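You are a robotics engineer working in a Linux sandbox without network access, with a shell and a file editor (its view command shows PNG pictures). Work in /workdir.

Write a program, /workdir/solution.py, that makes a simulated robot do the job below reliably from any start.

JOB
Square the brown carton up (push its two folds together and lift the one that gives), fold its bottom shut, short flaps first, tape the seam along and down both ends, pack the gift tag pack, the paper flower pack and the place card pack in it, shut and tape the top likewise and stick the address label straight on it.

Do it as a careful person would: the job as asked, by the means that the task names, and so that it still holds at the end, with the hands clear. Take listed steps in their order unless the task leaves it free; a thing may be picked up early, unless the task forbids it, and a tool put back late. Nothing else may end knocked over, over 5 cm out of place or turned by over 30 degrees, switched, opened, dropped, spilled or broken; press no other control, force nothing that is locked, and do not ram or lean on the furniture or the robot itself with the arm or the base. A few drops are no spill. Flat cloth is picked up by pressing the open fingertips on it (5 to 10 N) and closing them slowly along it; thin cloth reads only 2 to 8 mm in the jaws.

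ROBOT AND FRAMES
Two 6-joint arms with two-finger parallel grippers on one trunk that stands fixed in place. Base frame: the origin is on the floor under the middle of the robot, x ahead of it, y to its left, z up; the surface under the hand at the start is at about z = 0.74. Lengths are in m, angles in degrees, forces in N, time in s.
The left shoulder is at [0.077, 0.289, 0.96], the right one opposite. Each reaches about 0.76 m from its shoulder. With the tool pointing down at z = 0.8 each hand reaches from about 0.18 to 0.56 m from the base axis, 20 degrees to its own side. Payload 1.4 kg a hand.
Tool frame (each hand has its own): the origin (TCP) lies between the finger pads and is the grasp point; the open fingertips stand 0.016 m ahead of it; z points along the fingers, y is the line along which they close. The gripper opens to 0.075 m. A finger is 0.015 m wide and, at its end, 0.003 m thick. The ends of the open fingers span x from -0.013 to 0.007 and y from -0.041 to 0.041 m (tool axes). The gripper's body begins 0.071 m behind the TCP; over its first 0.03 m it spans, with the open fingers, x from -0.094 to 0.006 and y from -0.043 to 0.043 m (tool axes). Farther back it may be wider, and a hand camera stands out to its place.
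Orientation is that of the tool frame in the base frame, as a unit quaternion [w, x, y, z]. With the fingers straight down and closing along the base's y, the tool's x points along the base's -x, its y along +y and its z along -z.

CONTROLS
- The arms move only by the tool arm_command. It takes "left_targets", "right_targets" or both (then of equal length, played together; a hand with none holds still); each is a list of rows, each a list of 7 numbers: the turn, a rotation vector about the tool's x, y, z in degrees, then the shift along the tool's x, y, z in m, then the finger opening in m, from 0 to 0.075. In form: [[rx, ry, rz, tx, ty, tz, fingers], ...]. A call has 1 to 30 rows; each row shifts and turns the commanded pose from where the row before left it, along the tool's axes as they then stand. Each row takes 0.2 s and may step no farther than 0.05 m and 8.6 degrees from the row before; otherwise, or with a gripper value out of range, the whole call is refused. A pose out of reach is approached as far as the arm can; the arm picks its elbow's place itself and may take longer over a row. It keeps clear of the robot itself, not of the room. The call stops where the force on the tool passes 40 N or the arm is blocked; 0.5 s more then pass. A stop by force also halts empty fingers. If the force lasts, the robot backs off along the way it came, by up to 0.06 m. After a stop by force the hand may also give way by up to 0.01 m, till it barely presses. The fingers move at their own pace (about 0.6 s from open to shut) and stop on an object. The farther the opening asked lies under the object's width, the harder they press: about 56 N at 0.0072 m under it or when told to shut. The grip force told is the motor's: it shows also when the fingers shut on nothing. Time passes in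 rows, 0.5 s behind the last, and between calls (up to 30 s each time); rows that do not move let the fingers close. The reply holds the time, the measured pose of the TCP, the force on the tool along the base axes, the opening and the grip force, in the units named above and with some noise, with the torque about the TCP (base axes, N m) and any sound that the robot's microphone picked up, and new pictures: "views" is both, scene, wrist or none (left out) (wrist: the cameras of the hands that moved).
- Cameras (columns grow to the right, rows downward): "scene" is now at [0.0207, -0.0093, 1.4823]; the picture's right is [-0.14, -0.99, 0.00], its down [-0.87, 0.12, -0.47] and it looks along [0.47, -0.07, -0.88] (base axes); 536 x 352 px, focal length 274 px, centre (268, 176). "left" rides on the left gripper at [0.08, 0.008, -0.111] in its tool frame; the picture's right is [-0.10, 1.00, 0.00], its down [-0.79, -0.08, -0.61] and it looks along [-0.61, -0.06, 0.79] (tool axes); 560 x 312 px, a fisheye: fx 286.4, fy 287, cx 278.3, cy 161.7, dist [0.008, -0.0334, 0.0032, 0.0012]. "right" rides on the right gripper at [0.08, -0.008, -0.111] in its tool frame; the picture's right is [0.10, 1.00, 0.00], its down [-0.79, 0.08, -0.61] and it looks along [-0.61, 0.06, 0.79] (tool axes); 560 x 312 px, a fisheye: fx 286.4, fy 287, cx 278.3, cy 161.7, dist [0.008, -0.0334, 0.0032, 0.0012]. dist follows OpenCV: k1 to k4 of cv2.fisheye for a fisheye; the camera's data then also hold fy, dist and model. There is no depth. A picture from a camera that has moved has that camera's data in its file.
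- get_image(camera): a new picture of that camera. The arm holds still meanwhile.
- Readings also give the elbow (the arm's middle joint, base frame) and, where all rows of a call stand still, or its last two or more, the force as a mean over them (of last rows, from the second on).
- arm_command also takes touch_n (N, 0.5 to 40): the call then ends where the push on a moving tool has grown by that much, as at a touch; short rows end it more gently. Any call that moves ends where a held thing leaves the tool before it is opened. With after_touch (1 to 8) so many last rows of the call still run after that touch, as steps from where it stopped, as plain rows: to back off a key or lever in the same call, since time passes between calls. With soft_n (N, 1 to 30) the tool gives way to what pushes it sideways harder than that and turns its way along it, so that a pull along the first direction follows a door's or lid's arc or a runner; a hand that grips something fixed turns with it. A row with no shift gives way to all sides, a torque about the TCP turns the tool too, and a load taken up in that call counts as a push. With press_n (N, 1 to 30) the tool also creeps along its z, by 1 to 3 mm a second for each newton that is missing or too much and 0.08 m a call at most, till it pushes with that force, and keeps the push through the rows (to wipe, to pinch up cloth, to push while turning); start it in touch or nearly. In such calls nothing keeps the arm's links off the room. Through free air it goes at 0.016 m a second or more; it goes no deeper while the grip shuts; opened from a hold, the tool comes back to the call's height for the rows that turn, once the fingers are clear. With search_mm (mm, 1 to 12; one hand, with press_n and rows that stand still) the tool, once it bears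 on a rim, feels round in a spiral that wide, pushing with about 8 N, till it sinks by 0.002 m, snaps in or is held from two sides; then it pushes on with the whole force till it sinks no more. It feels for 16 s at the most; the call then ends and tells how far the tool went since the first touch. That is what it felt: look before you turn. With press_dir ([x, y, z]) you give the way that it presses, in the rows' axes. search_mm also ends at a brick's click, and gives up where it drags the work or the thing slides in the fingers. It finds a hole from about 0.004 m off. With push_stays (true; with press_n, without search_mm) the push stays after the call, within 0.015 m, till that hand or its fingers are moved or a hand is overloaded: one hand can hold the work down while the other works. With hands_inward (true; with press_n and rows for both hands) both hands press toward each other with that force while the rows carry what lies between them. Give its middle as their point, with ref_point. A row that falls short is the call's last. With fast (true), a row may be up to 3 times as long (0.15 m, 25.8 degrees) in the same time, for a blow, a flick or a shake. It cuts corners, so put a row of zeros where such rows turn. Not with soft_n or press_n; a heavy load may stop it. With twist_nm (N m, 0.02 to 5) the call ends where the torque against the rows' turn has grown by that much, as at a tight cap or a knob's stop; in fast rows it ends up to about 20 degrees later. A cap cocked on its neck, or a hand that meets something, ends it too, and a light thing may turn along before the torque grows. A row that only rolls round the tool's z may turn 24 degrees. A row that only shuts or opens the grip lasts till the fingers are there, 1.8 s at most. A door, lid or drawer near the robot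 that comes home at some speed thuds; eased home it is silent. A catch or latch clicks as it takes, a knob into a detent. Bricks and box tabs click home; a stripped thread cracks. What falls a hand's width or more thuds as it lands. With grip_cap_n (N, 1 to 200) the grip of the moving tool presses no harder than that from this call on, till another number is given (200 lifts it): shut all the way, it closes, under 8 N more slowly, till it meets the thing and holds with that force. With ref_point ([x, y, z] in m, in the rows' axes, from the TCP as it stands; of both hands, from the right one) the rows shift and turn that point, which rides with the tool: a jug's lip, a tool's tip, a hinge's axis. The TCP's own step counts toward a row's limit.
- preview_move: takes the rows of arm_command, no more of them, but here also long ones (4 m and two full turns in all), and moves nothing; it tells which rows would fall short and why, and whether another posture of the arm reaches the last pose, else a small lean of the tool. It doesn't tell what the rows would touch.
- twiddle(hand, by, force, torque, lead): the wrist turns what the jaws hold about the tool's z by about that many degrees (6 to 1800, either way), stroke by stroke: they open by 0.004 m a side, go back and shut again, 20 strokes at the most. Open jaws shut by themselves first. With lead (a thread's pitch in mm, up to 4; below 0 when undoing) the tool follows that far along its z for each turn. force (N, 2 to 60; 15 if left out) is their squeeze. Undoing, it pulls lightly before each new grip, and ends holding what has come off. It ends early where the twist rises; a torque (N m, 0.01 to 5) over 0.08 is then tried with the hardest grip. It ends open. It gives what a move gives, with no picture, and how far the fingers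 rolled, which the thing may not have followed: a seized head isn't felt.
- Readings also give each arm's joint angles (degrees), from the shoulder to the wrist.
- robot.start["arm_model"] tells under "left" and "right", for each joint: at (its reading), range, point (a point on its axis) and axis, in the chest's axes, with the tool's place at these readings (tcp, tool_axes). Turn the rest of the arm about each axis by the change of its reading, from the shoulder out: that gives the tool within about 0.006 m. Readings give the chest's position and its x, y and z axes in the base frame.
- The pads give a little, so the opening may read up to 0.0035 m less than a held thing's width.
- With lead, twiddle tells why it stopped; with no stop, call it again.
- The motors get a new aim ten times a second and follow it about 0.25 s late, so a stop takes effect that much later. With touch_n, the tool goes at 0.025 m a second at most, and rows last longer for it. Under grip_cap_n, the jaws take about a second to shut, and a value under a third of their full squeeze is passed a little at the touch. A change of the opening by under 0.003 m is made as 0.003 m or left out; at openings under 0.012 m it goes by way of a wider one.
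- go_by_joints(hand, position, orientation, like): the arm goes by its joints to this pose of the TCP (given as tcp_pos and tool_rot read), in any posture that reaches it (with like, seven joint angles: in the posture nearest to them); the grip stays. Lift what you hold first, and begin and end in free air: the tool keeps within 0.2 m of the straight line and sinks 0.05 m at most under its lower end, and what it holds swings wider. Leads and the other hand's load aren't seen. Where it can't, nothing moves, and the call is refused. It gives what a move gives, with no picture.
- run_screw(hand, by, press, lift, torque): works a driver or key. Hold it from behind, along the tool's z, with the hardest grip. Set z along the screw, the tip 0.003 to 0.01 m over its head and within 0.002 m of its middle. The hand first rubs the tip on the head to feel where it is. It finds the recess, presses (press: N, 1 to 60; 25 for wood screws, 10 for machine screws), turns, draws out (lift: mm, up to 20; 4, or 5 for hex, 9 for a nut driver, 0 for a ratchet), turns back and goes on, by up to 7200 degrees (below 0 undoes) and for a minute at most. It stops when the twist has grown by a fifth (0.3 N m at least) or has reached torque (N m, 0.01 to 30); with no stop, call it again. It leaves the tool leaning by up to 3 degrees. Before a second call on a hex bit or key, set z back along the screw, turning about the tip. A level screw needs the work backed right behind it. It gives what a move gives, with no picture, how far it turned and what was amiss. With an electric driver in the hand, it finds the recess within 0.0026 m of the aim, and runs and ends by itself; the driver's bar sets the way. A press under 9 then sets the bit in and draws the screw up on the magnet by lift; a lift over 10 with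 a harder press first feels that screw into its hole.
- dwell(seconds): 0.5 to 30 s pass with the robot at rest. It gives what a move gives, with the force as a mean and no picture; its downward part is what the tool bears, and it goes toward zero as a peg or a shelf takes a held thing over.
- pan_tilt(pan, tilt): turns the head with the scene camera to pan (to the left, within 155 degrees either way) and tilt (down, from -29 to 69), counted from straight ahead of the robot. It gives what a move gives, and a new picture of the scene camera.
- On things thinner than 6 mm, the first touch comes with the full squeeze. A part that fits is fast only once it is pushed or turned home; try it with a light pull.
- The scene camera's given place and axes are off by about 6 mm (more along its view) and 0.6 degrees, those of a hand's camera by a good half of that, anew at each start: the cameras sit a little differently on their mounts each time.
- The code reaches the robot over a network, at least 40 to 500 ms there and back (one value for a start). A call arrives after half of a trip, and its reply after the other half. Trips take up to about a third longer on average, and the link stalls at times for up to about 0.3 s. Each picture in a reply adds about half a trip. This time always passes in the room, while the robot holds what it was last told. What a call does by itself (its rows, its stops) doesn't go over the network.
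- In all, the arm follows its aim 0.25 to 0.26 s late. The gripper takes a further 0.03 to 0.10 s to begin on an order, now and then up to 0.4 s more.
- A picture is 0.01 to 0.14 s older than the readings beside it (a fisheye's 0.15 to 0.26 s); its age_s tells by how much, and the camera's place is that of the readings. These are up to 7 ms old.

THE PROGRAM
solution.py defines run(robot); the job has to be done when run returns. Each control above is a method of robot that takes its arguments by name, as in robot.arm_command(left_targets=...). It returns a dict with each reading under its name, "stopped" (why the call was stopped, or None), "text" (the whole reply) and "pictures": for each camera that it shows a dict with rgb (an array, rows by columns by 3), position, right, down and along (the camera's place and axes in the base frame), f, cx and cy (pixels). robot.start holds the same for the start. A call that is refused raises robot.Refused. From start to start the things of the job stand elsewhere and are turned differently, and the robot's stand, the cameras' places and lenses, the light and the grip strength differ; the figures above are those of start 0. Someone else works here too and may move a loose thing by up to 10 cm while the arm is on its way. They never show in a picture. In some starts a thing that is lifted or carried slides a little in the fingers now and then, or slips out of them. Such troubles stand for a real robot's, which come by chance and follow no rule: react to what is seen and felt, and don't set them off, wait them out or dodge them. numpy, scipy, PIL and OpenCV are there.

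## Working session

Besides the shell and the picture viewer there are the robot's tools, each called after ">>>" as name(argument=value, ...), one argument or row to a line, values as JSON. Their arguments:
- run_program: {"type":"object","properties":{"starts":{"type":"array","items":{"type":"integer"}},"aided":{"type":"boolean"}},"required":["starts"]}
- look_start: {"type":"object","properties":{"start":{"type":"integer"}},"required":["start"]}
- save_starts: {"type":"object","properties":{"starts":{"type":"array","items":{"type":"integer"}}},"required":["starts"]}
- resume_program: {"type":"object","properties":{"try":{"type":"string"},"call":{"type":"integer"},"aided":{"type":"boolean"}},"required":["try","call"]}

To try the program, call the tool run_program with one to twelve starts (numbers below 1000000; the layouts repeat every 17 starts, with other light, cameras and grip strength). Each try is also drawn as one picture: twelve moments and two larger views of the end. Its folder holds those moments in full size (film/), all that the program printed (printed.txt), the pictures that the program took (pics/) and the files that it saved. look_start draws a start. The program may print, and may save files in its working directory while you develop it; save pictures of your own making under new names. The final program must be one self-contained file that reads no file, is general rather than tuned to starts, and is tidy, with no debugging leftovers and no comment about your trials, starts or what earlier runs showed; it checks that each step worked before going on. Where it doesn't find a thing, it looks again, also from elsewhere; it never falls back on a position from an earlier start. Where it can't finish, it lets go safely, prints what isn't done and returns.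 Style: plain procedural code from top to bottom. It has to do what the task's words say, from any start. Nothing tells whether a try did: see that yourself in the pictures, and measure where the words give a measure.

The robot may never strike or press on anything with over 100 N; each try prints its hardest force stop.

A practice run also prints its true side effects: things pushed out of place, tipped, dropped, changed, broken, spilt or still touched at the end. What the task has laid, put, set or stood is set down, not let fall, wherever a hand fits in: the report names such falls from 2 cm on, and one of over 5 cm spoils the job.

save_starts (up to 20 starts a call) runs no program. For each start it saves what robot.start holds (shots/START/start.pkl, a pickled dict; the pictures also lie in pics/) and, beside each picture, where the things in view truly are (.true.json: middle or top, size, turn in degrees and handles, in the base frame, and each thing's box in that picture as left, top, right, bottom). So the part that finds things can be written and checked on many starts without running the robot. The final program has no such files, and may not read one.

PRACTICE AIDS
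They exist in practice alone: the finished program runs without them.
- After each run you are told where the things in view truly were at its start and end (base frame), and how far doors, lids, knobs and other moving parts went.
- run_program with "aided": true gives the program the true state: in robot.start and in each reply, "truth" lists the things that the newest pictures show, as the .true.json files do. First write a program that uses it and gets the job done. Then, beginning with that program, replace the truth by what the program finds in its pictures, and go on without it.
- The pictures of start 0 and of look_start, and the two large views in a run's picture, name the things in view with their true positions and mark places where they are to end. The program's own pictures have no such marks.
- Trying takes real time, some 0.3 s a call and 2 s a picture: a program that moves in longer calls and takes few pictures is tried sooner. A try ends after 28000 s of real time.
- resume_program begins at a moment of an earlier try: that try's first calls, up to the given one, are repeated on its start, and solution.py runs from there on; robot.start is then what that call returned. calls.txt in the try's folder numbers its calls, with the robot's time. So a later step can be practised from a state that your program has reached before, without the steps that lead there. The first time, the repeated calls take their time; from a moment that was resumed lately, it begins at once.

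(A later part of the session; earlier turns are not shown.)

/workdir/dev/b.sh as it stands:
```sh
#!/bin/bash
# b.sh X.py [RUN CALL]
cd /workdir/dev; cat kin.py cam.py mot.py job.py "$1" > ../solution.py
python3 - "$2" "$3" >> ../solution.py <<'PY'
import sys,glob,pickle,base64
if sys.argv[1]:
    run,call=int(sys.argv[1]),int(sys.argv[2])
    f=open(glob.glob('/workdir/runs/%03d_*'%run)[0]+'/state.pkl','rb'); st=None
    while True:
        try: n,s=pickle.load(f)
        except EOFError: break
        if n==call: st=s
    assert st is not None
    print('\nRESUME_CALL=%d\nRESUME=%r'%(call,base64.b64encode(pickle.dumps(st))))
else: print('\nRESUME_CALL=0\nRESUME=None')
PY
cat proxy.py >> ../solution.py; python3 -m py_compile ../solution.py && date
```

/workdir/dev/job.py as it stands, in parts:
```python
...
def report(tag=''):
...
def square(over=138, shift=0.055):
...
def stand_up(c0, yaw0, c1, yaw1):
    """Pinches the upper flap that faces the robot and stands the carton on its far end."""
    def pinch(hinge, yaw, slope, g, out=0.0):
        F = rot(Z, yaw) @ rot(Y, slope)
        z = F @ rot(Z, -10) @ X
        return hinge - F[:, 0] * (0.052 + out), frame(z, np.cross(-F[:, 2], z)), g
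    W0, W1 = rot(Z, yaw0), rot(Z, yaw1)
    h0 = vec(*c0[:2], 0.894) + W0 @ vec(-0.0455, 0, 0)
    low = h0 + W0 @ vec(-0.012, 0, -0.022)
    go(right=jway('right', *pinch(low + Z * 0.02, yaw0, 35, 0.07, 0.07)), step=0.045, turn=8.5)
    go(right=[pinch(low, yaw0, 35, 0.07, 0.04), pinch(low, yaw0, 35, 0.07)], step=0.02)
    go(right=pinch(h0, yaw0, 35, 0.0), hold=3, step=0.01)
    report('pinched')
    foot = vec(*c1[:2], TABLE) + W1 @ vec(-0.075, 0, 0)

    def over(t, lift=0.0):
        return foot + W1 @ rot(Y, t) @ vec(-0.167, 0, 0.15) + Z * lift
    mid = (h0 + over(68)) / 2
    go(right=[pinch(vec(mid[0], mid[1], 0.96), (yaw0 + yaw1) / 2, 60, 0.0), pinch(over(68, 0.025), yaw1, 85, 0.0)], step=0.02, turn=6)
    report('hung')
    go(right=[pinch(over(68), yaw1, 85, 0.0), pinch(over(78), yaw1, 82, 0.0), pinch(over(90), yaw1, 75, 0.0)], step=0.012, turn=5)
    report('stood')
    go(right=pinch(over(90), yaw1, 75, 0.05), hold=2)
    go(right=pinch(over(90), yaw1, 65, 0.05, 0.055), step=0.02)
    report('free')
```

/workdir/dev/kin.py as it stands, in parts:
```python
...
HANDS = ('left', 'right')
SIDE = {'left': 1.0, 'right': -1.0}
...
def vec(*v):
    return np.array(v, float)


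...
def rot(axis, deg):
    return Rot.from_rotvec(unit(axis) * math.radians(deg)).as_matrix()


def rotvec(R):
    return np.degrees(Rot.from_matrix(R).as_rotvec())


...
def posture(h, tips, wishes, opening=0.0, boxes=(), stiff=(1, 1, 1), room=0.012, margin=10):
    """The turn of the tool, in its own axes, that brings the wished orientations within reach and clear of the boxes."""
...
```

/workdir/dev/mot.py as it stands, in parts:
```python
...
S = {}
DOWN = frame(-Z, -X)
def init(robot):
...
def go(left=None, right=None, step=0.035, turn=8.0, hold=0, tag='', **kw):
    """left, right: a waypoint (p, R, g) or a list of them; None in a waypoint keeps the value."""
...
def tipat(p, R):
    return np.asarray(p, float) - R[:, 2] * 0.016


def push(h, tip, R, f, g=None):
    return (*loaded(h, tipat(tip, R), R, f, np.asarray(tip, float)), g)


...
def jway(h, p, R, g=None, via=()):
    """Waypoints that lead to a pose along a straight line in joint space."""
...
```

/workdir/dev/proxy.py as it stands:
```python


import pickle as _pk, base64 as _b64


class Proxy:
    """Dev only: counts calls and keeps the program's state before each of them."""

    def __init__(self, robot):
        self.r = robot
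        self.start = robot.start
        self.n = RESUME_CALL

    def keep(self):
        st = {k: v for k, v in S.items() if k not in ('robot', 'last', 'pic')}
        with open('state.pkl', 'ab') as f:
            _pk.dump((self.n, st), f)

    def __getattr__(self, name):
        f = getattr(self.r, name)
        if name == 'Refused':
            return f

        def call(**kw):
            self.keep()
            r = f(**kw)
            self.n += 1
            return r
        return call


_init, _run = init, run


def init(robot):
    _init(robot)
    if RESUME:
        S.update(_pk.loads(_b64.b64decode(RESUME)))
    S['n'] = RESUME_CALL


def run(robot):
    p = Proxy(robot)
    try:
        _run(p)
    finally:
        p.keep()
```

>>> resume_program(
  try="runs/024_start0",
  call=28,
  aided=true,
)

```text
start 0: the program ran to its end; ended at 75 s after 12 calls; force stops 0; side effects: none; picture: runs/027_start0/film.png
truly, at the start (base frame, m): brown carton middle [0.417, -0.15, 0.742], turned -90.0 degrees; gift tag pack middle [0.37, 0.026, 0.752], turned 28.0 degrees; brown carton inside top [0.377, -0.15, 0.818], turned -90.0 degrees; paper flower pack middle [0.328, 0.137, 0.757], turned -158.0 degrees; place card pack middle [0.443, 0.137, 0.755], turned -147.0 degrees; address label middle [0.544, 0.1, 0.815], turned -90.0 degrees; brown carton front bottom flap middle [0.333, -0.15, 0.742], turned to 0.0 degrees (shut 90.0, open 0.0); brown carton left bottom flap middle [0.337, -0.115, 0.748], turned to 0.0 degrees (shut 90.0, open 0.0); brown carton back bottom flap middle [0.333, -0.3, 0.751], turned to 0.0 degrees (shut 90.0, open 0.0); brown carton left wall middle [0.417, -0.115, 0.748], turned to 2.0 degrees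 (shut 90.0, open 0.0); brown carton back wall middle [0.417, -0.3, 0.751], turned to 178.0 degrees (shut 90.0, open 0.0); brown carton front top flap middle [0.501, -0.15, 0.742], turned to 0.0 degrees (shut 90.0, open 0.0); brown carton left top flap middle [0.497, -0.115, 0.748], turned to 0.0 degrees (shut 90.0, open 0.0); brown carton back top flap middle [0.501, -0.3, 0.751], turned to 0.0 degrees (shut 90.0, open 0.0); label feeder middle [0.577, 0.1, 0.777], turned -90.0 degrees; blue tape gun middle [0.457, -0.515, 0.769], turned 0.0 degrees
truly, at the end (base frame, m): brown carton middle [0.306, -0.142, 0.861], turned -95.0 degrees; gift tag pack middle [0.37, 0.026, 0.752], turned 28.0 degrees; brown carton inside top [0.382, -0.15, 0.901], turned -95.0 degrees; paper flower pack middle [0.328, 0.137, 0.757], turned -158.0 degrees; place card pack middle [0.443, 0.137, 0.755], turned -147.0 degrees; address label middle [0.544, 0.1, 0.815], turned -90.0 degrees; brown carton back bottom flap middle [0.466, -0.159, 0.945], turned to -11.5 degrees (shut 90.0, open 0.0); brown carton right bottom flap middle [0.371, -0.262, 0.941], turned to -0.0 degrees (shut 90.0, open 0.0); brown carton back wall middle [0.459, -0.158, 0.861], turned to 90.7 degrees (shut 90.0, open 0.0); brown carton front bottom flap middle [0.306, -0.142, 0.945], turned to 0.1 degrees (shut 90.0, open 0.0); brown carton left bottom flap middle [0.393, -0.039, 0.941], turned to 0.0 degrees (shut 90.0, open 0.0); brown carton right wall middle [0.372, -0.262, 0.861], turned to 89.3 degrees (shut 90.0, open 0.0); brown carton left wall middle [0.393, -0.039, 0.861], turned to 89.3 degrees (shut 90.0, open 0.0); brown carton back top flap middle [0.458, -0.158, 0.778], turned to 0.1 degrees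 (shut 90.0, open 0.0); brown carton left top flap middle [0.393, -0.039, 0.782], turned to -0.0 degrees (shut 90.0, open 0.0); brown carton right top flap middle [0.371, -0.262, 0.782], turned to -0.0 degrees (shut 90.0, open 0.0)
truly, parts that move: brown carton front bottom flap turns from 90 (shut) to 0 (open) degrees: 0 at the start, 0 to 0.1 on the way, 0.1 at the end; brown carton left bottom flap turns from 90 (shut) to 0 (open) degrees: 0 at the start, 0 to 0 on the way, 0 at the end; brown carton back bottom flap turns from 90 (shut) to 0 (open) degrees: 0 at the start, -30.2 to 0 on the way, -11.5 at the end; brown carton left wall turns from 90 (shut) to 0 (open) degrees: 2 at the start, 2 to 92.6 on the way, 89.3 at the end; brown carton back wall turns from 90 (shut) to 0 (open) degrees: 178 at the start, 87.4 to 178 on the way, 90.7 at the end; brown carton front top flap turns from 90 (shut) to 0 (open) degrees: 0 at the start, 0 to 0 on the way, 0 at the end; brown carton left top flap turns from 90 (shut) to 0 (open) degrees: 0 at the start, 0 to 0 on the way, -0 at the end; brown carton back top flap turns from 90 (shut) to 0 (open) degrees: 0 at the start, 0 to 0.1 on the way, 0.1 at the end
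#29 t61  r [ 0.399 -0.39   0.946] e [-1. -0. -4.] [-0. -0. -0.] F [-0.1, 0.5, -2.4] g 0.0 43.4
#30 t64  r [ 0.262 -0.167  0.962] e [-1.  1. -0.] [-0.  0. -0.] F [0.0, 0.7, 1.2] g 0.0703 0.1
#31 t66  r [ 0.319 -0.168  0.903] e [-2.  2.  1.] [-0. -0. -0.] F [-0.3, -1.7, 0.7] g 0.0703 0.1
#32 t68  r [ 0.337 -0.17   0.932] e [4. 0. 8.] [ 1. -3. -2.] F [0.5, -0.1, 1.5] g 0.0029 55.9
#33 pic scene
    pinched wall [92.6] [0.43, -0.174, 0.743] -91.0 2 in [0.392, -0.173, 0.821] bB -30 fB 0 lB -0 rB 0 bT 0 lT -0 rT -0 []
   !! reach right -12.3 [ 30.  34.  51.  95. 101. -60.]
#34 t70  r [ 0.426 -0.166  1.022] e [-1.  4. -6.] [ 1. -5. -0.] F [-5.5, -3.2, -4.5] g 0.0027 54.9
     right hand out of reach, approached as far as the arm can: row 10 (row 10: joint 4 at its end (1 is at the shoulder); short by 0.009 m and 4.0 degrees)
#35 pic scene
    hung wall [91.1] [0.306, -0.151, 0.873] -91.0 69 in [0.364, -0.155, 0.937] bB -13 fB 0 lB -0 rB 0 bT 0 lT -0 rT -0 []
   !! reach right -5.2 [ 30.  32.  60.  88. 101. -60.]
#36 t72  r [ 0.425 -0.167  1.01 ] e [-66.   3.  53.] [1. 7. 0.] F [0.7, 1.2, -0.4] g 0.0027 54.6
     right hand out of reach, approached as far as the arm can: row 2 (row 2: joint 4 at its end (1 is at the shoulder); short by 0.008 m and 3.0 degrees)
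#37 pic scene
    stood wall [91.1] [0.299, -0.153, 0.867] -91.0 72 in [0.359, -0.157, 0.928] bB -13 fB 0 lB -0 rB 0 bT 0 lT -0 rT -0 []
#38 t73  r [ 0.482 -0.177  0.955] e [-10.  -7.  -2.] [-1.  2. -0.] F [3.3, 2.1, 1.6] g 0.0498 0.5
#39 t75  r [ 0.455 -0.177  1.003] e [-5. -7. -1.] [-1.  2.  0.] F [4.3, 3.1, 2.0] g 0.0496 0.1
#40 pic scene
    free wall [89.3] [0.306, -0.142, 0.861] -95.0 90 in [0.382, -0.15, 0.901] bB -12 fB 0 lB 0 rB -0 bT 0 lT -0 rT -0 []
```

```bash
cd /workdir/dev; python3 v.py last 2 1.5 s:@130,20,460,270
```

```text
/workdir/runs/027_start0 4 (990, 750)
```

View /workdir/pics/a.png

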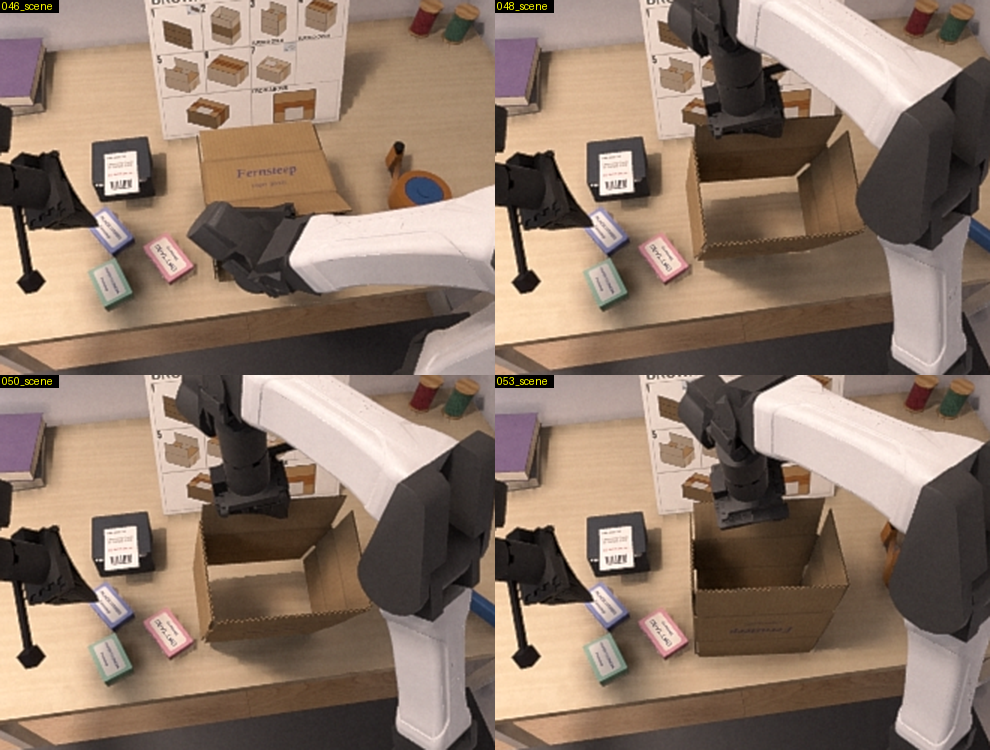

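```bash
cd /workdir/dev; python3 - <<'E'
s=open('job.py').read()
s=s.replace("pinch(over(68, 0.025), yaw1, 85, 0.0)","pinch(over(68, 0.02), yaw1, 75, 0.0)").replace("[pinch(over(68), yaw1, 85, 0.0), pinch(over(78), yaw1, 82, 0.0), pinch(over(90), yaw1, 75, 0.0)]","[pinch(over(68), yaw1, 75, 0.0), pinch(over(78), yaw1, 76, 0.0), pinch(over(90), yaw1, 76, 0.0)]").replace("pinch(over(90), yaw1, 75, 0.05)","pinch(over(90), yaw1, 76, 0.05)")
s+='''

def short_flaps(c, yaw, rim, over=130, wait=6):
    W = rot(Z, yaw)

    def tip(h, a, r=0.047, out=0.0):
        s = SIDE[h]
        F = W @ rot(X, s * a)
        return vec(*c[:2], rim - 0.004) + W @ Y * s * 0.108 + F @ vec(0, s * (0.004 + out), r)
    R = {}
    for h in HANDS:
        wish = W @ rot(X, -SIDE[h] * 38) @ rot(Z, -SIDE[h] * 90) @ DOWN
        R[h] = wish @ posture(h, [tip(h, 0, out=0.03), tip(h, 60), tip(h, over)], [wish] * 3, stiff=(1, 3, 1))
        print(h, rotvec(wish.T @ R[h]))

    def way(h, *a, **k):
        return tipat(tip(h, *a, **k), R[h]), R[h], 0.0
    go(**{h: jway(h, *way(h, 0, 0.10, 0.04)) for h in HANDS}, step=0.045, turn=8.5)
    go(**{h: [way(h, 0, out=0.03)] for h in HANDS}, step=0.02)
    go(**{h: [way(h, 0)] + [way(h, a) for a in (15, 30, 45)] for h in HANDS}, step=0.01)
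    report('45')
    go(**{h: [way(h, a) for a in (60, 75, 90)] for h in HANDS}, step=0.01)
    report('90')
    go(**{h: [way(h, a) for a in (105, 120, over)] for h in HANDS}, step=0.01)
    S['robot'].dwell(seconds=wait)
    report('over')
    go(**{h: [way(h, a) for a in (110, 90, 70, 50)] + [way(h, 30, 0.11, 0.02)] for h in HANDS}, step=0.015)
    report('rest')
'''
open('job.py','w').write(s)
E
cat > p2.py <<'E'


def run(robot):
    init(robot); S['quiet'] = 0
    c = S['T']['brown carton']
    go(right=(vec(0.40, -0.39, 0.95), None))
    stand_up(c['centre'], c['yaw'] + 90, (0.43, -0.17), 0)
    t = S['T']['brown carton inside']
    short_flaps(t['top'], t['yaw'] + 90, 0.907)
E
./b.sh p2.py 24 28
```

```text
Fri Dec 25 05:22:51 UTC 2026
```

>>> resume_program(
  try="runs/024_start0",
  call=28,
  aided=true,
)

```text
start 0: the program ran to its end; ended at 97 s after 23 calls; force stops 0; side effects: none; picture: runs/028_start0/film.png
truly, at the start (base frame, m): brown carton middle [0.417, -0.15, 0.742], turned -90.0 degrees; gift tag pack middle [0.37, 0.026, 0.752], turned 28.0 degrees; brown carton inside top [0.377, -0.15, 0.818], turned -90.0 degrees; paper flower pack middle [0.328, 0.137, 0.757], turned -158.0 degrees; place card pack middle [0.443, 0.137, 0.755], turned -147.0 degrees; address label middle [0.544, 0.1, 0.815], turned -90.0 degrees; brown carton front bottom flap middle [0.333, -0.15, 0.742], turned to 0.0 degrees (shut 90.0, open 0.0); brown carton left bottom flap middle [0.337, -0.115, 0.748], turned to 0.0 degrees (shut 90.0, open 0.0); brown carton back bottom flap middle [0.333, -0.3, 0.751], turned to 0.0 degrees (shut 90.0, open 0.0); brown carton left wall middle [0.417, -0.115, 0.748], turned to 2.0 degrees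 (shut 90.0, open 0.0); brown carton back wall middle [0.417, -0.3, 0.751], turned to 178.0 degrees (shut 90.0, open 0.0); brown carton front top flap middle [0.501, -0.15, 0.742], turned to 0.0 degrees (shut 90.0, open 0.0); brown carton left top flap middle [0.497, -0.115, 0.748], turned to 0.0 degrees (shut 90.0, open 0.0); brown carton back top flap middle [0.501, -0.3, 0.751], turned to 0.0 degrees (shut 90.0, open 0.0); label feeder middle [0.577, 0.1, 0.777], turned -90.0 degrees; blue tape gun middle [0.457, -0.515, 0.769], turned 0.0 degrees
truly, at the end (base frame, m): brown carton middle [0.358, -0.147, 0.861], turned -91.0 degrees; gift tag pack middle [0.37, 0.026, 0.752], turned 28.0 degrees; brown carton inside top [0.435, -0.148, 0.901], turned -91.0 degrees; paper flower pack middle [0.328, 0.137, 0.757], turned -158.0 degrees; place card pack middle [0.443, 0.137, 0.755], turned -147.0 degrees; address label middle [0.544, 0.1, 0.815], turned -90.0 degrees; brown carton left bottom flap middle [0.434, -0.077, 0.913], turned to 75.9 degrees (shut 90.0, open 0.0); brown carton right bottom flap middle [0.435, -0.226, 0.913], turned to 75.0 degrees (shut 90.0, open 0.0); brown carton front bottom flap middle [0.357, -0.147, 0.945], turned to -1.3 degrees (shut 90.0, open 0.0); brown carton back bottom flap middle [0.513, -0.156, 0.945], turned to -1.9 degrees (shut 90.0, open 0.0); brown carton left wall middle [0.436, -0.04, 0.861], turned to 87.4 degrees (shut 90.0, open 0.0); brown carton right wall middle [0.434, -0.263, 0.861], turned to 87.4 degrees (shut 90.0, open 0.0); brown carton back wall middle [0.512, -0.156, 0.861], turned to 92.6 degrees (shut 90.0, open 0.0); brown carton left top flap middle [0.436, -0.04, 0.782], turned to -0.0 degrees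 (shut 90.0, open 0.0); brown carton right top flap middle [0.433, -0.263, 0.782], turned to -0.0 degrees (shut 90.0, open 0.0); brown carton front top flap middle [0.359, -0.147, 0.778], turned to 1.2 degrees (shut 90.0, open 0.0)
truly, parts that move: brown carton front bottom flap turns from 90 (shut) to 0 (open) degrees: 0 at the start, -5.3 to 0.1 on the way, -1.3 at the end; brown carton left bottom flap turns from 90 (shut) to 0 (open) degrees: 0 at the start, 0 to 128.1 on the way, 75.9 at the end; brown carton back bottom flap turns from 90 (shut) to 0 (open) degrees: 0 at the start, -29.9 to 10.6 on the way, -1.9 at the end; brown carton left wall turns from 90 (shut) to 0 (open) degrees: 2 at the start, 2 to 92.5 on the way, 87.4 at the end; brown carton back wall turns from 90 (shut) to 0 (open) degrees: 178 at the start, 87.5 to 178 on the way, 92.6 at the end; brown carton front top flap turns from 90 (shut) to 0 (open) degrees: 0 at the start, 0 to 4.5 on the way, 1.2 at the end; brown carton left top flap turns from 90 (shut) to 0 (open) degrees: 0 at the start, 0 to 0 on the way, -0 at the end; brown carton back top flap turns from 90 (shut) to 0 (open) degrees: 0 at the start, 0 to 11 on the way, 11 at the end
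 0.0027 56.1
#35 pic scene
    hung wall [91.3] [0.309, -0.159, 0.859] -90.0 64 in [0.361, -0.162, 0.928] bB -13 fB 0 lB -0 rB 0 bT 0 lT -0 rT -0 []
#36 t73  r [ 0.495 -0.174  0.961] e [ 3. -4.  4.] [-2. -1.  1.] F [-4.8, -1.9, 0.4] g 0.0027 55.8
#37 pic scene
    stood wall [85.2] [0.351, -0.156, 0.861] -89.0 89 in [0.428, -0.155, 0.902] bB 11 fB 0 lB -0 rB 0 bT 0 fT 4 rT -0 []
#38 t75  r [ 0.493 -0.171  0.956] e [ 0. -1. -1.] [-0. -0.  0.] F [3.8, 1.9, 1.0] g 0.0498 0.1
#39 t76  r [ 0.461 -0.171  1.002] e [ 1. -1. -2.] [0. 0. 0.] F [3.6, 2.7, 1.8] g 0.0498 0.1
#40 pic scene
    free wall [85.4] [0.349, -0.154, 0.861] -90.0 90 in [0.426, -0.154, 0.901] bB 2 fB 0 lB -0 rB 0 bT 0 lT -0 rT -0 []
left [ 0.0329 -0.0967  0.1659]
right [ 6.873   0.315  -1.9707]
   !! reach right -3.6 [ -13.   19.   76.   87.   52. -104.]
#41 t79  l [0.427 0.009 1.015] e [ 1.  1. -0.] [ 0. -0.  0.] F [5.2, -3.0, 2.1] g 0.0 40.0
#41 t79  r [ 0.428 -0.316  1.015] e [ 4. -0. -1.] [-0. -0. -0.] F [-0.3, 0.1, -0.7] g 0.0 42.7
#42 t80  l [ 0.426 -0.003  0.964] e [ 0. -1.  1.] [-0. -0. -0.] F [1.1, 0.2, 0.4] g 0.0 39.3
#42 t80  r [ 0.424 -0.302  0.965] e [0. 4. 3.] [ 1. -0.  0.] F [0.0, -0.7, 1.2] g 0.0 42.8
#43 t83  l [ 0.427 -0.05   0.948] e [ 1. 17. -4.] [ 4. -0.  2.] F [0.7, 7.6, 3.3] g 0.0 39.8
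#43 t83  r [ 0.424 -0.253  0.949] e [ -1. -12.  -3.] [-4.  0. -1.] F [-2.2, -5.4, 2.3] g 0.0 43.1
#44 pic scene
    45 wall [85.3] [0.355, -0.144, 0.861] -91.0 90 in [0.431, -0.145, 0.901] bB -0 fB 0 lB 30 rB 34 fT 1 lT -0 rT -0 []
#45 t85  l [ 0.438 -0.066  0.93 ] e [12. 17. 10.] [ 3. -3.  3.] F [-0.2, 13.5, 20.5] g 0.0 39.8
#45 t85  r [ 0.437 -0.238  0.929] e [ 13. -13.  10.] [-3. -3. -1.] F [-2.5, -10.3, 22.1] g 0.0 43.0
#46 pic scene
    90 wall [85.5] [0.369, -0.145, 0.861] -91.0 90 in [0.446, -0.146, 0.9] bB -7 fB -5 lB 68 rB 72 bT 11 lT -0 rT -0 []
#47 t87  l [ 0.429 -0.084  0.894] e [ 3. -9.  5.] [-3. -1. -1.] F [1.3, -2.0, 2.9] g 0.0 39.8
#47 t87  r [ 0.426 -0.226  0.894] e [2. 8. 5.] [ 2. -0.  1.] F [-0.3, 2.8, 4.3] g 0.0 42.9
#48 pic scene
    over wall [87.4] [0.358, -0.147, 0.861] -91.0 90 in [0.435, -0.148, 0.901] bB -2 fB -1 lB 128 rB 127 fT 1 lT -0 rT -0 []
#49 t96  l [ 0.425 -0.071  1.021] e [-1. -1. -2.] [-0. -0. -0.] F [-5.6, 4.3, -1.9] g 0.0 39.1
#49 t96  r [ 0.422 -0.235  1.023] e [-2.  3. -0.] [1. 0. 0.] F [-4.4, 0.9, -2.5] g 0.0 42.8
#50 pic scene
    rest wall [87.4] [0.358, -0.147, 0.861] -91.0 90 in [0.435, -0.148, 0.901] bB -2 fB -1 lB 76 rB 75 fT 1 lT -0 rT -0 []
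```

```bash
cd /workdir/dev; python3 v.py last 3 1.3 s2:@130,20,460,270
```

```text
/workdir/runs/028_start0 8 (1287, 650)
```

View /workdir/pics/a.png

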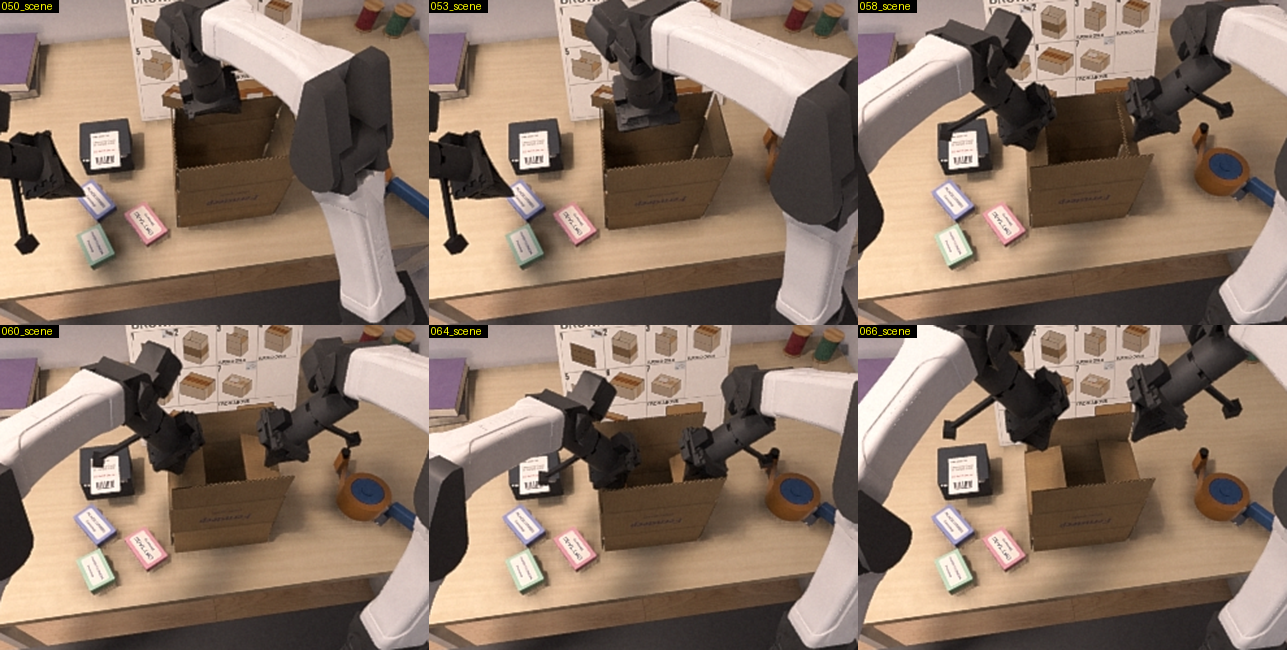

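```bash
cd /workdir/dev
cat >> job.py <<'E'


def long_flaps(c, yaw, rim, wait=10):
    W = rot(Z, yaw)

    def tip(h, a, r=0.058, out=0.0):
        s = SIDE[h]
        F = W @ rot(Y, -s * a)
        return vec(*c[:2], rim) + W @ vec(s * 0.076, s * (0.022 + 0.025 * max(0, a - 30) / 60), 0) + F @ vec(s * (0.005 + out), 0, r)
    R = {}
    for h in HANDS:
        wish = W @ rot(X, -SIDE[h] * 35) @ rot(Z, -SIDE[h] * 90) @ DOWN
        R[h] = wish @ posture(h, [tip(h, 0, 0.1, 0.02), tip(h, 0, out=0.02), tip(h, 60), tip(h, 90)], [wish] * 4)
        print(h, rotvec(wish.T @ R[h]))

    def way(h, *a, f=0, **k):
        return push(h, tip(h, *a, **k), R[h], -Z * f, 0.0)
    go(**{h: [(S['cmd'][h][0] * (1, 1, 0) + Z * (rim + 0.12), None)] + [way(h, 0, 0.10, 0.02)] for h in HANDS}, step=0.03)
    go(**{h: [way(h, 0, out=0.02)] for h in HANDS}, step=0.02)
    go(**{h: [way(h, 0)] + [way(h, a) for a in (15, 30, 45)] for h in HANDS}, step=0.01)
    report('45')
    go(**{h: [way(h, a, f=2) for a in (60, 75)] + [way(h, 90, 0.052, f=6)] for h in HANDS}, step=0.01)
    S['robot'].dwell(seconds=wait)
    report('90')
    go(**{h: [way(h, a) for a in (75, 60, 45, 35)] + [way(h, 25, 0.11, 0.01)] for h in HANDS}, step=0.015)
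    report('rest')
E
cat > p2.py <<'E'


def run(robot):
    init(robot); S['quiet'] = 0
    t = S['T']['brown carton inside']
    long_flaps(t['top'], t['yaw'] + 90, 0.907)
E
./b.sh p2.py 28 50
```

```text
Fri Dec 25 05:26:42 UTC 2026
```

>>> resume_program(
  try="runs/028_start0",
  call=50,
  aided=true,
)

```text
start 0: the program ran to its end; ended at 118 s after 9 calls; force stops 1, the hardest at 45 N; side effects: order carton front bottom is still touched; picture: runs/029_start0/film.png
truly, at the start (base frame, m): brown carton middle [0.417, -0.15, 0.742], turned -90.0 degrees; gift tag pack middle [0.37, 0.026, 0.752], turned 28.0 degrees; brown carton inside top [0.377, -0.15, 0.818], turned -90.0 degrees; paper flower pack middle [0.328, 0.137, 0.757], turned -158.0 degrees; place card pack middle [0.443, 0.137, 0.755], turned -147.0 degrees; address label middle [0.544, 0.1, 0.815], turned -90.0 degrees; brown carton front bottom flap middle [0.333, -0.15, 0.742], turned to 0.0 degrees (shut 90.0, open 0.0); brown carton left bottom flap middle [0.337, -0.115, 0.748], turned to 0.0 degrees (shut 90.0, open 0.0); brown carton back bottom flap middle [0.333, -0.3, 0.751], turned to 0.0 degrees (shut 90.0, open 0.0); brown carton left wall middle [0.417, -0.115, 0.748], turned to 2.0 degrees (shut 90.0, open 0.0); brown carton back wall middle [0.417, -0.3, 0.751], turned to 178.0 degrees (shut 90.0, open 0.0); brown carton front top flap middle [0.501, -0.15, 0.742], turned to 0.0 degrees (shut 90.0, open 0.0); brown carton left top flap middle [0.497, -0.115, 0.748], turned to 0.0 degrees (shut 90.0, open 0.0); brown carton back top flap middle [0.501, -0.3, 0.751], turned to 0.0 degrees (shut 90.0, open 0.0); label feeder middle [0.577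, 0.1, 0.777], turned -90.0 degrees; blue tape gun middle [0.457, -0.515, 0.769], turned 0.0 degrees
truly, at the end (base frame, m): brown carton middle [0.361, -0.183, 0.905], turned -60.0 degrees; gift tag pack middle [0.37, 0.026, 0.752], turned 28.0 degrees; brown carton inside top [0.435, -0.14, 0.917], turned -60.0 degrees; paper flower pack middle [0.328, 0.137, 0.757], turned -158.0 degrees; place card pack middle [0.443, 0.137, 0.755], turned -147.0 degrees; address label middle [0.544, 0.1, 0.815], turned -90.0 degrees; brown carton front bottom flap middle [0.385, -0.169, 0.984], turned to 0.7 degrees (shut 90.0, open 0.0); brown carton back bottom flap middle [0.511, -0.098, 0.934], turned to 0.9 degrees (shut 90.0, open 0.0); brown carton left bottom flap middle [0.401, -0.074, 0.928], turned to 75.7 degrees (shut 90.0, open 0.0); brown carton right bottom flap middle [0.476, -0.204, 0.929], turned to 74.9 degrees (shut 90.0, open 0.0); brown carton back wall middle [0.487, -0.111, 0.855], turned to 90.4 degrees (shut 90.0, open 0.0); brown carton left wall middle [0.369, -0.05, 0.88], turned to 89.6 degrees (shut 90.0, open 0.0); brown carton right wall middle [0.48, -0.244, 0.88], turned to 89.6 degrees (shut 90.0, open 0.0); brown carton front top flap middle [0.337, -0.197, 0.826], turned to -1.3 degrees (shut 90.0, open 0.0); brown carton back top flap middle [0.463, -0.125, 0.776], turned to 1.2 degrees (shut 90.0, open 0.0); brown carton right top flap middle [0.457, -0.257, 0.804], turned to -0.0 degrees (shut 90.0, open 0.0)
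truly, parts that move: brown carton front bottom flap turns from 90 (shut) to 0 (open) degrees: 0 at the start, -5.3 to 11.3 on the way, 0.7 at the end; brown carton left bottom flap turns from 90 (shut) to 0 (open) degrees: 0 at the start, 0 to 128.1 on the way, 75.7 at the end; brown carton back bottom flap turns from 90 (shut) to 0 (open) degrees: 0 at the start, -29.9 to 11.2 on the way, 0.9 at the end; brown carton left wall turns from 90 (shut) to 0 (open) degrees: 2 at the start, 2 to 92.5 on the way, 89.6 at the end; brown carton back wall turns from 90 (shut) to 0 (open) degrees: 178 at the start, 87.5 to 178 on the way, 90.4 at the end; brown carton front top flap turns from 90 (shut) to 0 (open) degrees: 0 at the start, -1.5 to 4.5 on the way, -1.3 at the end; brown carton left top flap turns from 90 (shut) to 0 (open) degrees: 0 at the start, 0 to 0 on the way, -0 at the end; brown carton back top flap turns from 90 (shut) to 0 (open) degrees: 0 at the start, 0 to 11 on the way, 1.2 at the end
left [-17.2322 -16.7714   3.3211]
right [0.6274 0.0505 0.1038]
#51 t98  l [ 0.532 -0.115  1.015] e [-0.  0. -1.] [ 0. -0. -0.] F [-2.7, 1.4, -1.1] g 0.0 39.4
#51 t98  r [ 0.334 -0.175  1.018] e [ 0.  3. -2.] [ 0.  0. -0.] F [-2.5, -0.3, -1.7] g 0.0 43.3
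#52 t99  l [ 0.536 -0.117  0.982] e [ 4. -2.  8.] [-1. -2. -0.] F [3.1, -0.8, 3.7] g 0.0 39.6
#52 t99  r [ 0.334 -0.176  0.977] e [ 0.  1. -1.] [ 0.  0. -0.] F [1.6, 0.9, 1.0] g 0.0 42.6
#53 t102  l [ 0.498 -0.113  0.99 ] e [29. -5. 29.] [-3. -9.  2.] F [8.9, -1.7, 6.0] g 0.0 39.6
#53 t102  r [ 0.361 -0.181  0.971] e [-34.   4.   6.] [ 1.  9. -2.] F [-10.4, -1.0, 13.6] g 0.0 42.9
#54 pic scene
    45 wall [89.9] [0.355, -0.151, 0.861] -89.0 90 in [0.431, -0.15, 0.901] bB 11 fB 11 lB 76 rB 76 bT 2 fT 0 rT -0 []
#55 t104  l [ 0.504 -0.113  1.002] e [ 61. -38. 102.] [-13. -23.   1.] F [-2.1, 1.1, 1.5] g 0.0 39.6
#55 t104  r [ 0.342 -0.178  0.964] e [-65.  32.  44.] [ 9. 18. -4.] F [-3.9, 1.3, 3.3] g 0.0 0.0
     stopped in row 8 (right hand): the force on the tool passed its limit at 45 N (the readings are from after the stop); the commanded pose is now the measured one
#56 pic scene
    90 wall [88.3] [0.361, -0.151, 0.861] -87.0 90 in [0.438, -0.147, 0.901] bB 2 fB 4 lB 76 rB 75 bT 3 fT -2 rT -0 []
#57 t118  l [ 0.468 -0.113  1.01 ] e [ -6.   1. -13.] [ 2.  3. -1.] F [0.2, 0.7, -0.2] g 0.0 39.8
#57 t118  r [ 0.395 -0.184  1.024] e [ 4. -5. -2.] [-2. -3.  1.] F [-3.4, -0.4, -1.1] g 0.0 0.0
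#58 pic scene
    rest wall [89.6] [0.361, -0.183, 0.905] -60.0 109 in [0.435, -0.141, 0.917] bB 1 fB 1 lB 76 rB 75 bT 1 fT -1 rT -0 []
```

```bash
cd /workdir/dev; python3 v.py last 3 1.3 s:@130,20,460,270
```

```text
/workdir/runs/029_start0 3 (1287, 325)
```

View /workdir/pics/a.png

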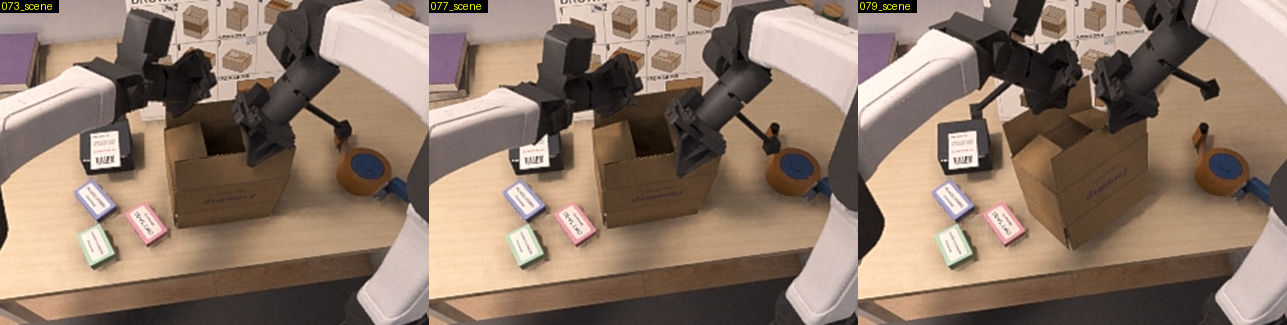

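```bash
cd /workdir/dev
cat > p2.py <<'E'


def run(robot):
    init(robot); S['quiet'] = 0
    c, yaw, rim = (0.433, -0.150), -1, 0.907
    W = rot(Z, yaw)
    def tip(h, a, r=0.058, out=0.0):
        s = SIDE[h]
        F = W @ rot(X, s * a)
        return vec(*c[:2], rim - 0.004) + W @ Y * s * 0.108 + F @ vec(0, s * (0.004 + out), r)
    R = {h: W @ rot(X, -SIDE[h] * 26) @ rot(Z, -SIDE[h] * 90) @ DOWN for h in HANDS}
    def way(h, *a, **k):
        return tipat(tip(h, *a, **k), R[h]), R[h], 0.0
    for wait in (4, 10):
        go(**{h: [way(h, a) for a in (130, 140, 152)] for h in HANDS}, step=0.01)
        S['robot'].dwell(seconds=wait)
        report('over')
        go(**{h: [way(h, a, 0.05) for a in (125, 100, 80, 65)] for h in HANDS}, step=0.015)
        report('rest')
        if wait < 10:
            go(**{h: [way(h, a, 0.05) for a in (80, 100, 120)] for h in HANDS}, step=0.015)
E
./b.sh p2.py 28 48
```

```text
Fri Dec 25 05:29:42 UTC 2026
```

>>> resume_program(
  try="runs/028_start0",
  call=48,
  aided=true,
)

```text
start 0: the program ran to its end; ended at 118 s after 11 calls; force stops 0; side effects: none; picture: runs/030_start0/film.png
truly, at the start (base frame, m): brown carton middle [0.417, -0.15, 0.742], turned -90.0 degrees; gift tag pack middle [0.37, 0.026, 0.752], turned 28.0 degrees; brown carton inside top [0.377, -0.15, 0.818], turned -90.0 degrees; paper flower pack middle [0.328, 0.137, 0.757], turned -158.0 degrees; place card pack middle [0.443, 0.137, 0.755], turned -147.0 degrees; address label middle [0.544, 0.1, 0.815], turned -90.0 degrees; brown carton front bottom flap middle [0.333, -0.15, 0.742], turned to 0.0 degrees (shut 90.0, open 0.0); brown carton left bottom flap middle [0.337, -0.115, 0.748], turned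 to 0.0 degrees (shut 90.0, open 0.0); brown carton back bottom flap middle [0.333, -0.3, 0.751], turned to 0.0 degrees (shut 90.0, open 0.0); brown carton left wall middle [0.417, -0.115, 0.748], turned to 2.0 degrees (shut 90.0, open 0.0); brown carton back wall middle [0.417, -0.3, 0.751], turned to 178.0 degrees (shut 90.0, open 0.0); brown carton front top flap middle [0.501, -0.15, 0.742], turned to 0.0 degrees (shut 90.0, open 0.0); brown carton left top flap middle [0.497, -0.115, 0.748], turned to 0.0 degrees (shut 90.0, open 0.0); brown carton back top flap middle [0.501, -0.3, 0.751], turned to 0.0 degrees (shut 90.0, open 0.0); label feeder middle [0.577, 0.1, 0.777], turned -90.0 degrees; blue tape gun middle [0.457, -0.515, 0.769], turned 0.0 degrees
truly, at the end (base frame, m): brown carton middle [0.359, -0.145, 0.861], turned -91.0 degrees; gift tag pack middle [0.37, 0.026, 0.752], turned 28.0 degrees; brown carton inside top [0.435, -0.146, 0.901], turned -91.0 degrees; paper flower pack middle [0.328, 0.137, 0.757], turned -158.0 degrees; place card pack middle [0.443, 0.137, 0.755], turned -147.0 degrees; address label middle [0.544, 0.1, 0.815], turned -90.0 degrees; brown carton left bottom flap middle [0.435, -0.075, 0.901], turned to 93.0 degrees (shut 90.0, open 0.0); brown carton right bottom flap middle [0.436, -0.223, 0.903], turned to 90.7 degrees (shut 90.0, open 0.0); brown carton left wall middle [0.437, -0.037, 0.861], turned to 87.6 degrees (shut 90.0, open 0.0); brown carton right wall middle [0.434, -0.261, 0.861], turned to 87.6 degrees (shut 90.0, open 0.0); brown carton front bottom flap middle [0.358, -0.145, 0.945], turned to -1.3 degrees (shut 90.0, open 0.0); brown carton back bottom flap middle [0.513, -0.153, 0.945], turned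 to -1.8 degrees (shut 90.0, open 0.0); brown carton back wall middle [0.512, -0.153, 0.861], turned to 92.4 degrees (shut 90.0, open 0.0); brown carton left top flap middle [0.437, -0.037, 0.782], turned to -0.0 degrees (shut 90.0, open 0.0); brown carton right top flap middle [0.433, -0.261, 0.782], turned to -0.0 degrees (shut 90.0, open 0.0); brown carton front top flap middle [0.359, -0.145, 0.778], turned to 1.1 degrees (shut 90.0, open 0.0)
truly, parts that move: brown carton front bottom flap turns from 90 (shut) to 0 (open) degrees: 0 at the start, -5.3 to 0.1 on the way, -1.3 at the end; brown carton left bottom flap turns from 90 (shut) to 0 (open) degrees: 0 at the start, 0 to 152.9 on the way, 93 at the end; brown carton back bottom flap turns from 90 (shut) to 0 (open) degrees: 0 at the start, -29.9 to 10.6 on the way, -1.8 at the end; brown carton left wall turns from 90 (shut) to 0 (open) degrees: 2 at the start, 2 to 92.5 on the way, 87.6 at the end; brown carton back wall turns from 90 (shut) to 0 (open) degrees: 178 at the start, 87.5 to 178 on the way, 92.4 at the end; brown carton front top flap turns from 90 (shut) to 0 (open) degrees: 0 at the start, 0 to 4.5 on the way, 1.1 at the end; brown carton left top flap turns from 90 (shut) to 0 (open) degrees: 0 at the start, 0 to 0 on the way, -0 at the end; brown carton back top flap turns from 90 (shut) to 0 (open) degrees: 0 at the start, 0 to 11 on the way, 11 at the end
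#49 t95  l [ 0.436 -0.075  0.869] e [ 1. -9.  1.] [-2. -0. -1.] F [4.6, -6.1, 1.1] g 0.0 39.7
#49 t95  r [ 0.432 -0.227  0.87 ] e [0. 7. 2.] [ 2. -0. -0.] F [0.7, 2.4, 2.5] g 0.0 43.5
#50 pic scene
    over wall [87.4] [0.358, -0.147, 0.861] -91.0 90 in [0.435, -0.148, 0.901] bB -2 fB -1 lB 152 rB 147 fT 1 lT -0 rT -0 []
   !! reach left -10.6 [ 43.  65.  14.  84.  71. -45.]
#51 t102  l [ 0.432 -0.079  0.939] e [-2. -0. -3.] [ 0.  1. -0.] F [-0.7, 0.2, -0.5] g 0.0 39.7
#51 t102  r [ 0.431 -0.218  0.94 ] e [-1.  3. -2.] [ 0.  0. -0.] F [-0.5, 0.6, -1.4] g 0.0 43.1
#52 pic scene
    rest wall [87.4] [0.358, -0.146, 0.861] -91.0 90 in [0.435, -0.147, 0.901] bB -2 fB -1 lB 92 rB 91 fT 1 lT -0 rT -0 []
   !! reach left -0.5 [ 43.  61.  24.  77.  71. -45.]
#53 t104  l [ 0.437 -0.084  0.898] e [ 2. -4.  3.] [-1. -0. -0.] F [3.3, -5.0, 1.2] g 0.0 39.6
#53 t104  r [ 0.433 -0.217  0.898] e [1. 3. 2.] [ 0. -0. -0.] F [-0.2, 1.7, 2.2] g 0.0 43.1
#54 t105  l [ 0.434 -0.074  0.869] e [ 0. -8.  1.] [-2. -0. -0.] F [4.9, -5.4, 2.7] g 0.0 39.3
#54 t105  r [ 0.431 -0.228  0.87 ] e [-0.  6.  1.] [ 1.  0. -0.] F [2.0, 1.3, 1.6] g 0.0 43.1
#55 pic scene
    over wall [87.6] [0.359, -0.146, 0.861] -91.0 90 in [0.435, -0.148, 0.901] bB -2 fB -1 lB 153 rB 149 fT 1 lT -0 rT -0 []
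   !! reach left -10.6 [ 43.  65.  14.  84.  71. -45.]
#56 t118  l [ 0.431 -0.08   0.938] e [-3. -1. -4.] [0. 0. 0.] F [-1.5, 0.9, -0.7] g 0.0 40.2
#56 t118  r [ 0.431 -0.216  0.942] e [-1.  5. -1.] [ 0.  0. -0.] F [-0.6, 0.6, -0.8] g 0.0 42.6
#57 pic scene
    rest wall [87.6] [0.359, -0.145, 0.861] -91.0 90 in [0.435, -0.146, 0.901] bB -2 fB -1 lB 93 rB 91 fT 1 lT -0 rT -0 []
```

```bash
cd /workdir/dev
./b.sh p2.py >/dev/null; cat > p2.py <<'E'


def run(robot):
    init(robot); S['quiet'] = 0
    t = S['T']['brown carton inside']
    go(**{h: (vec(0.43, -0.146 + SIDE[h] * 0.08, 1.0), rot(X, -SIDE[h] * 40) @ rot(Z, -SIDE[h] * 90) @ DOWN) for h in HANDS})
    long_flaps(t['top'], t['yaw'] + 90, 0.907)
E
./b.sh p2.py 30 57
```

```text
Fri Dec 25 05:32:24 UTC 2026
```

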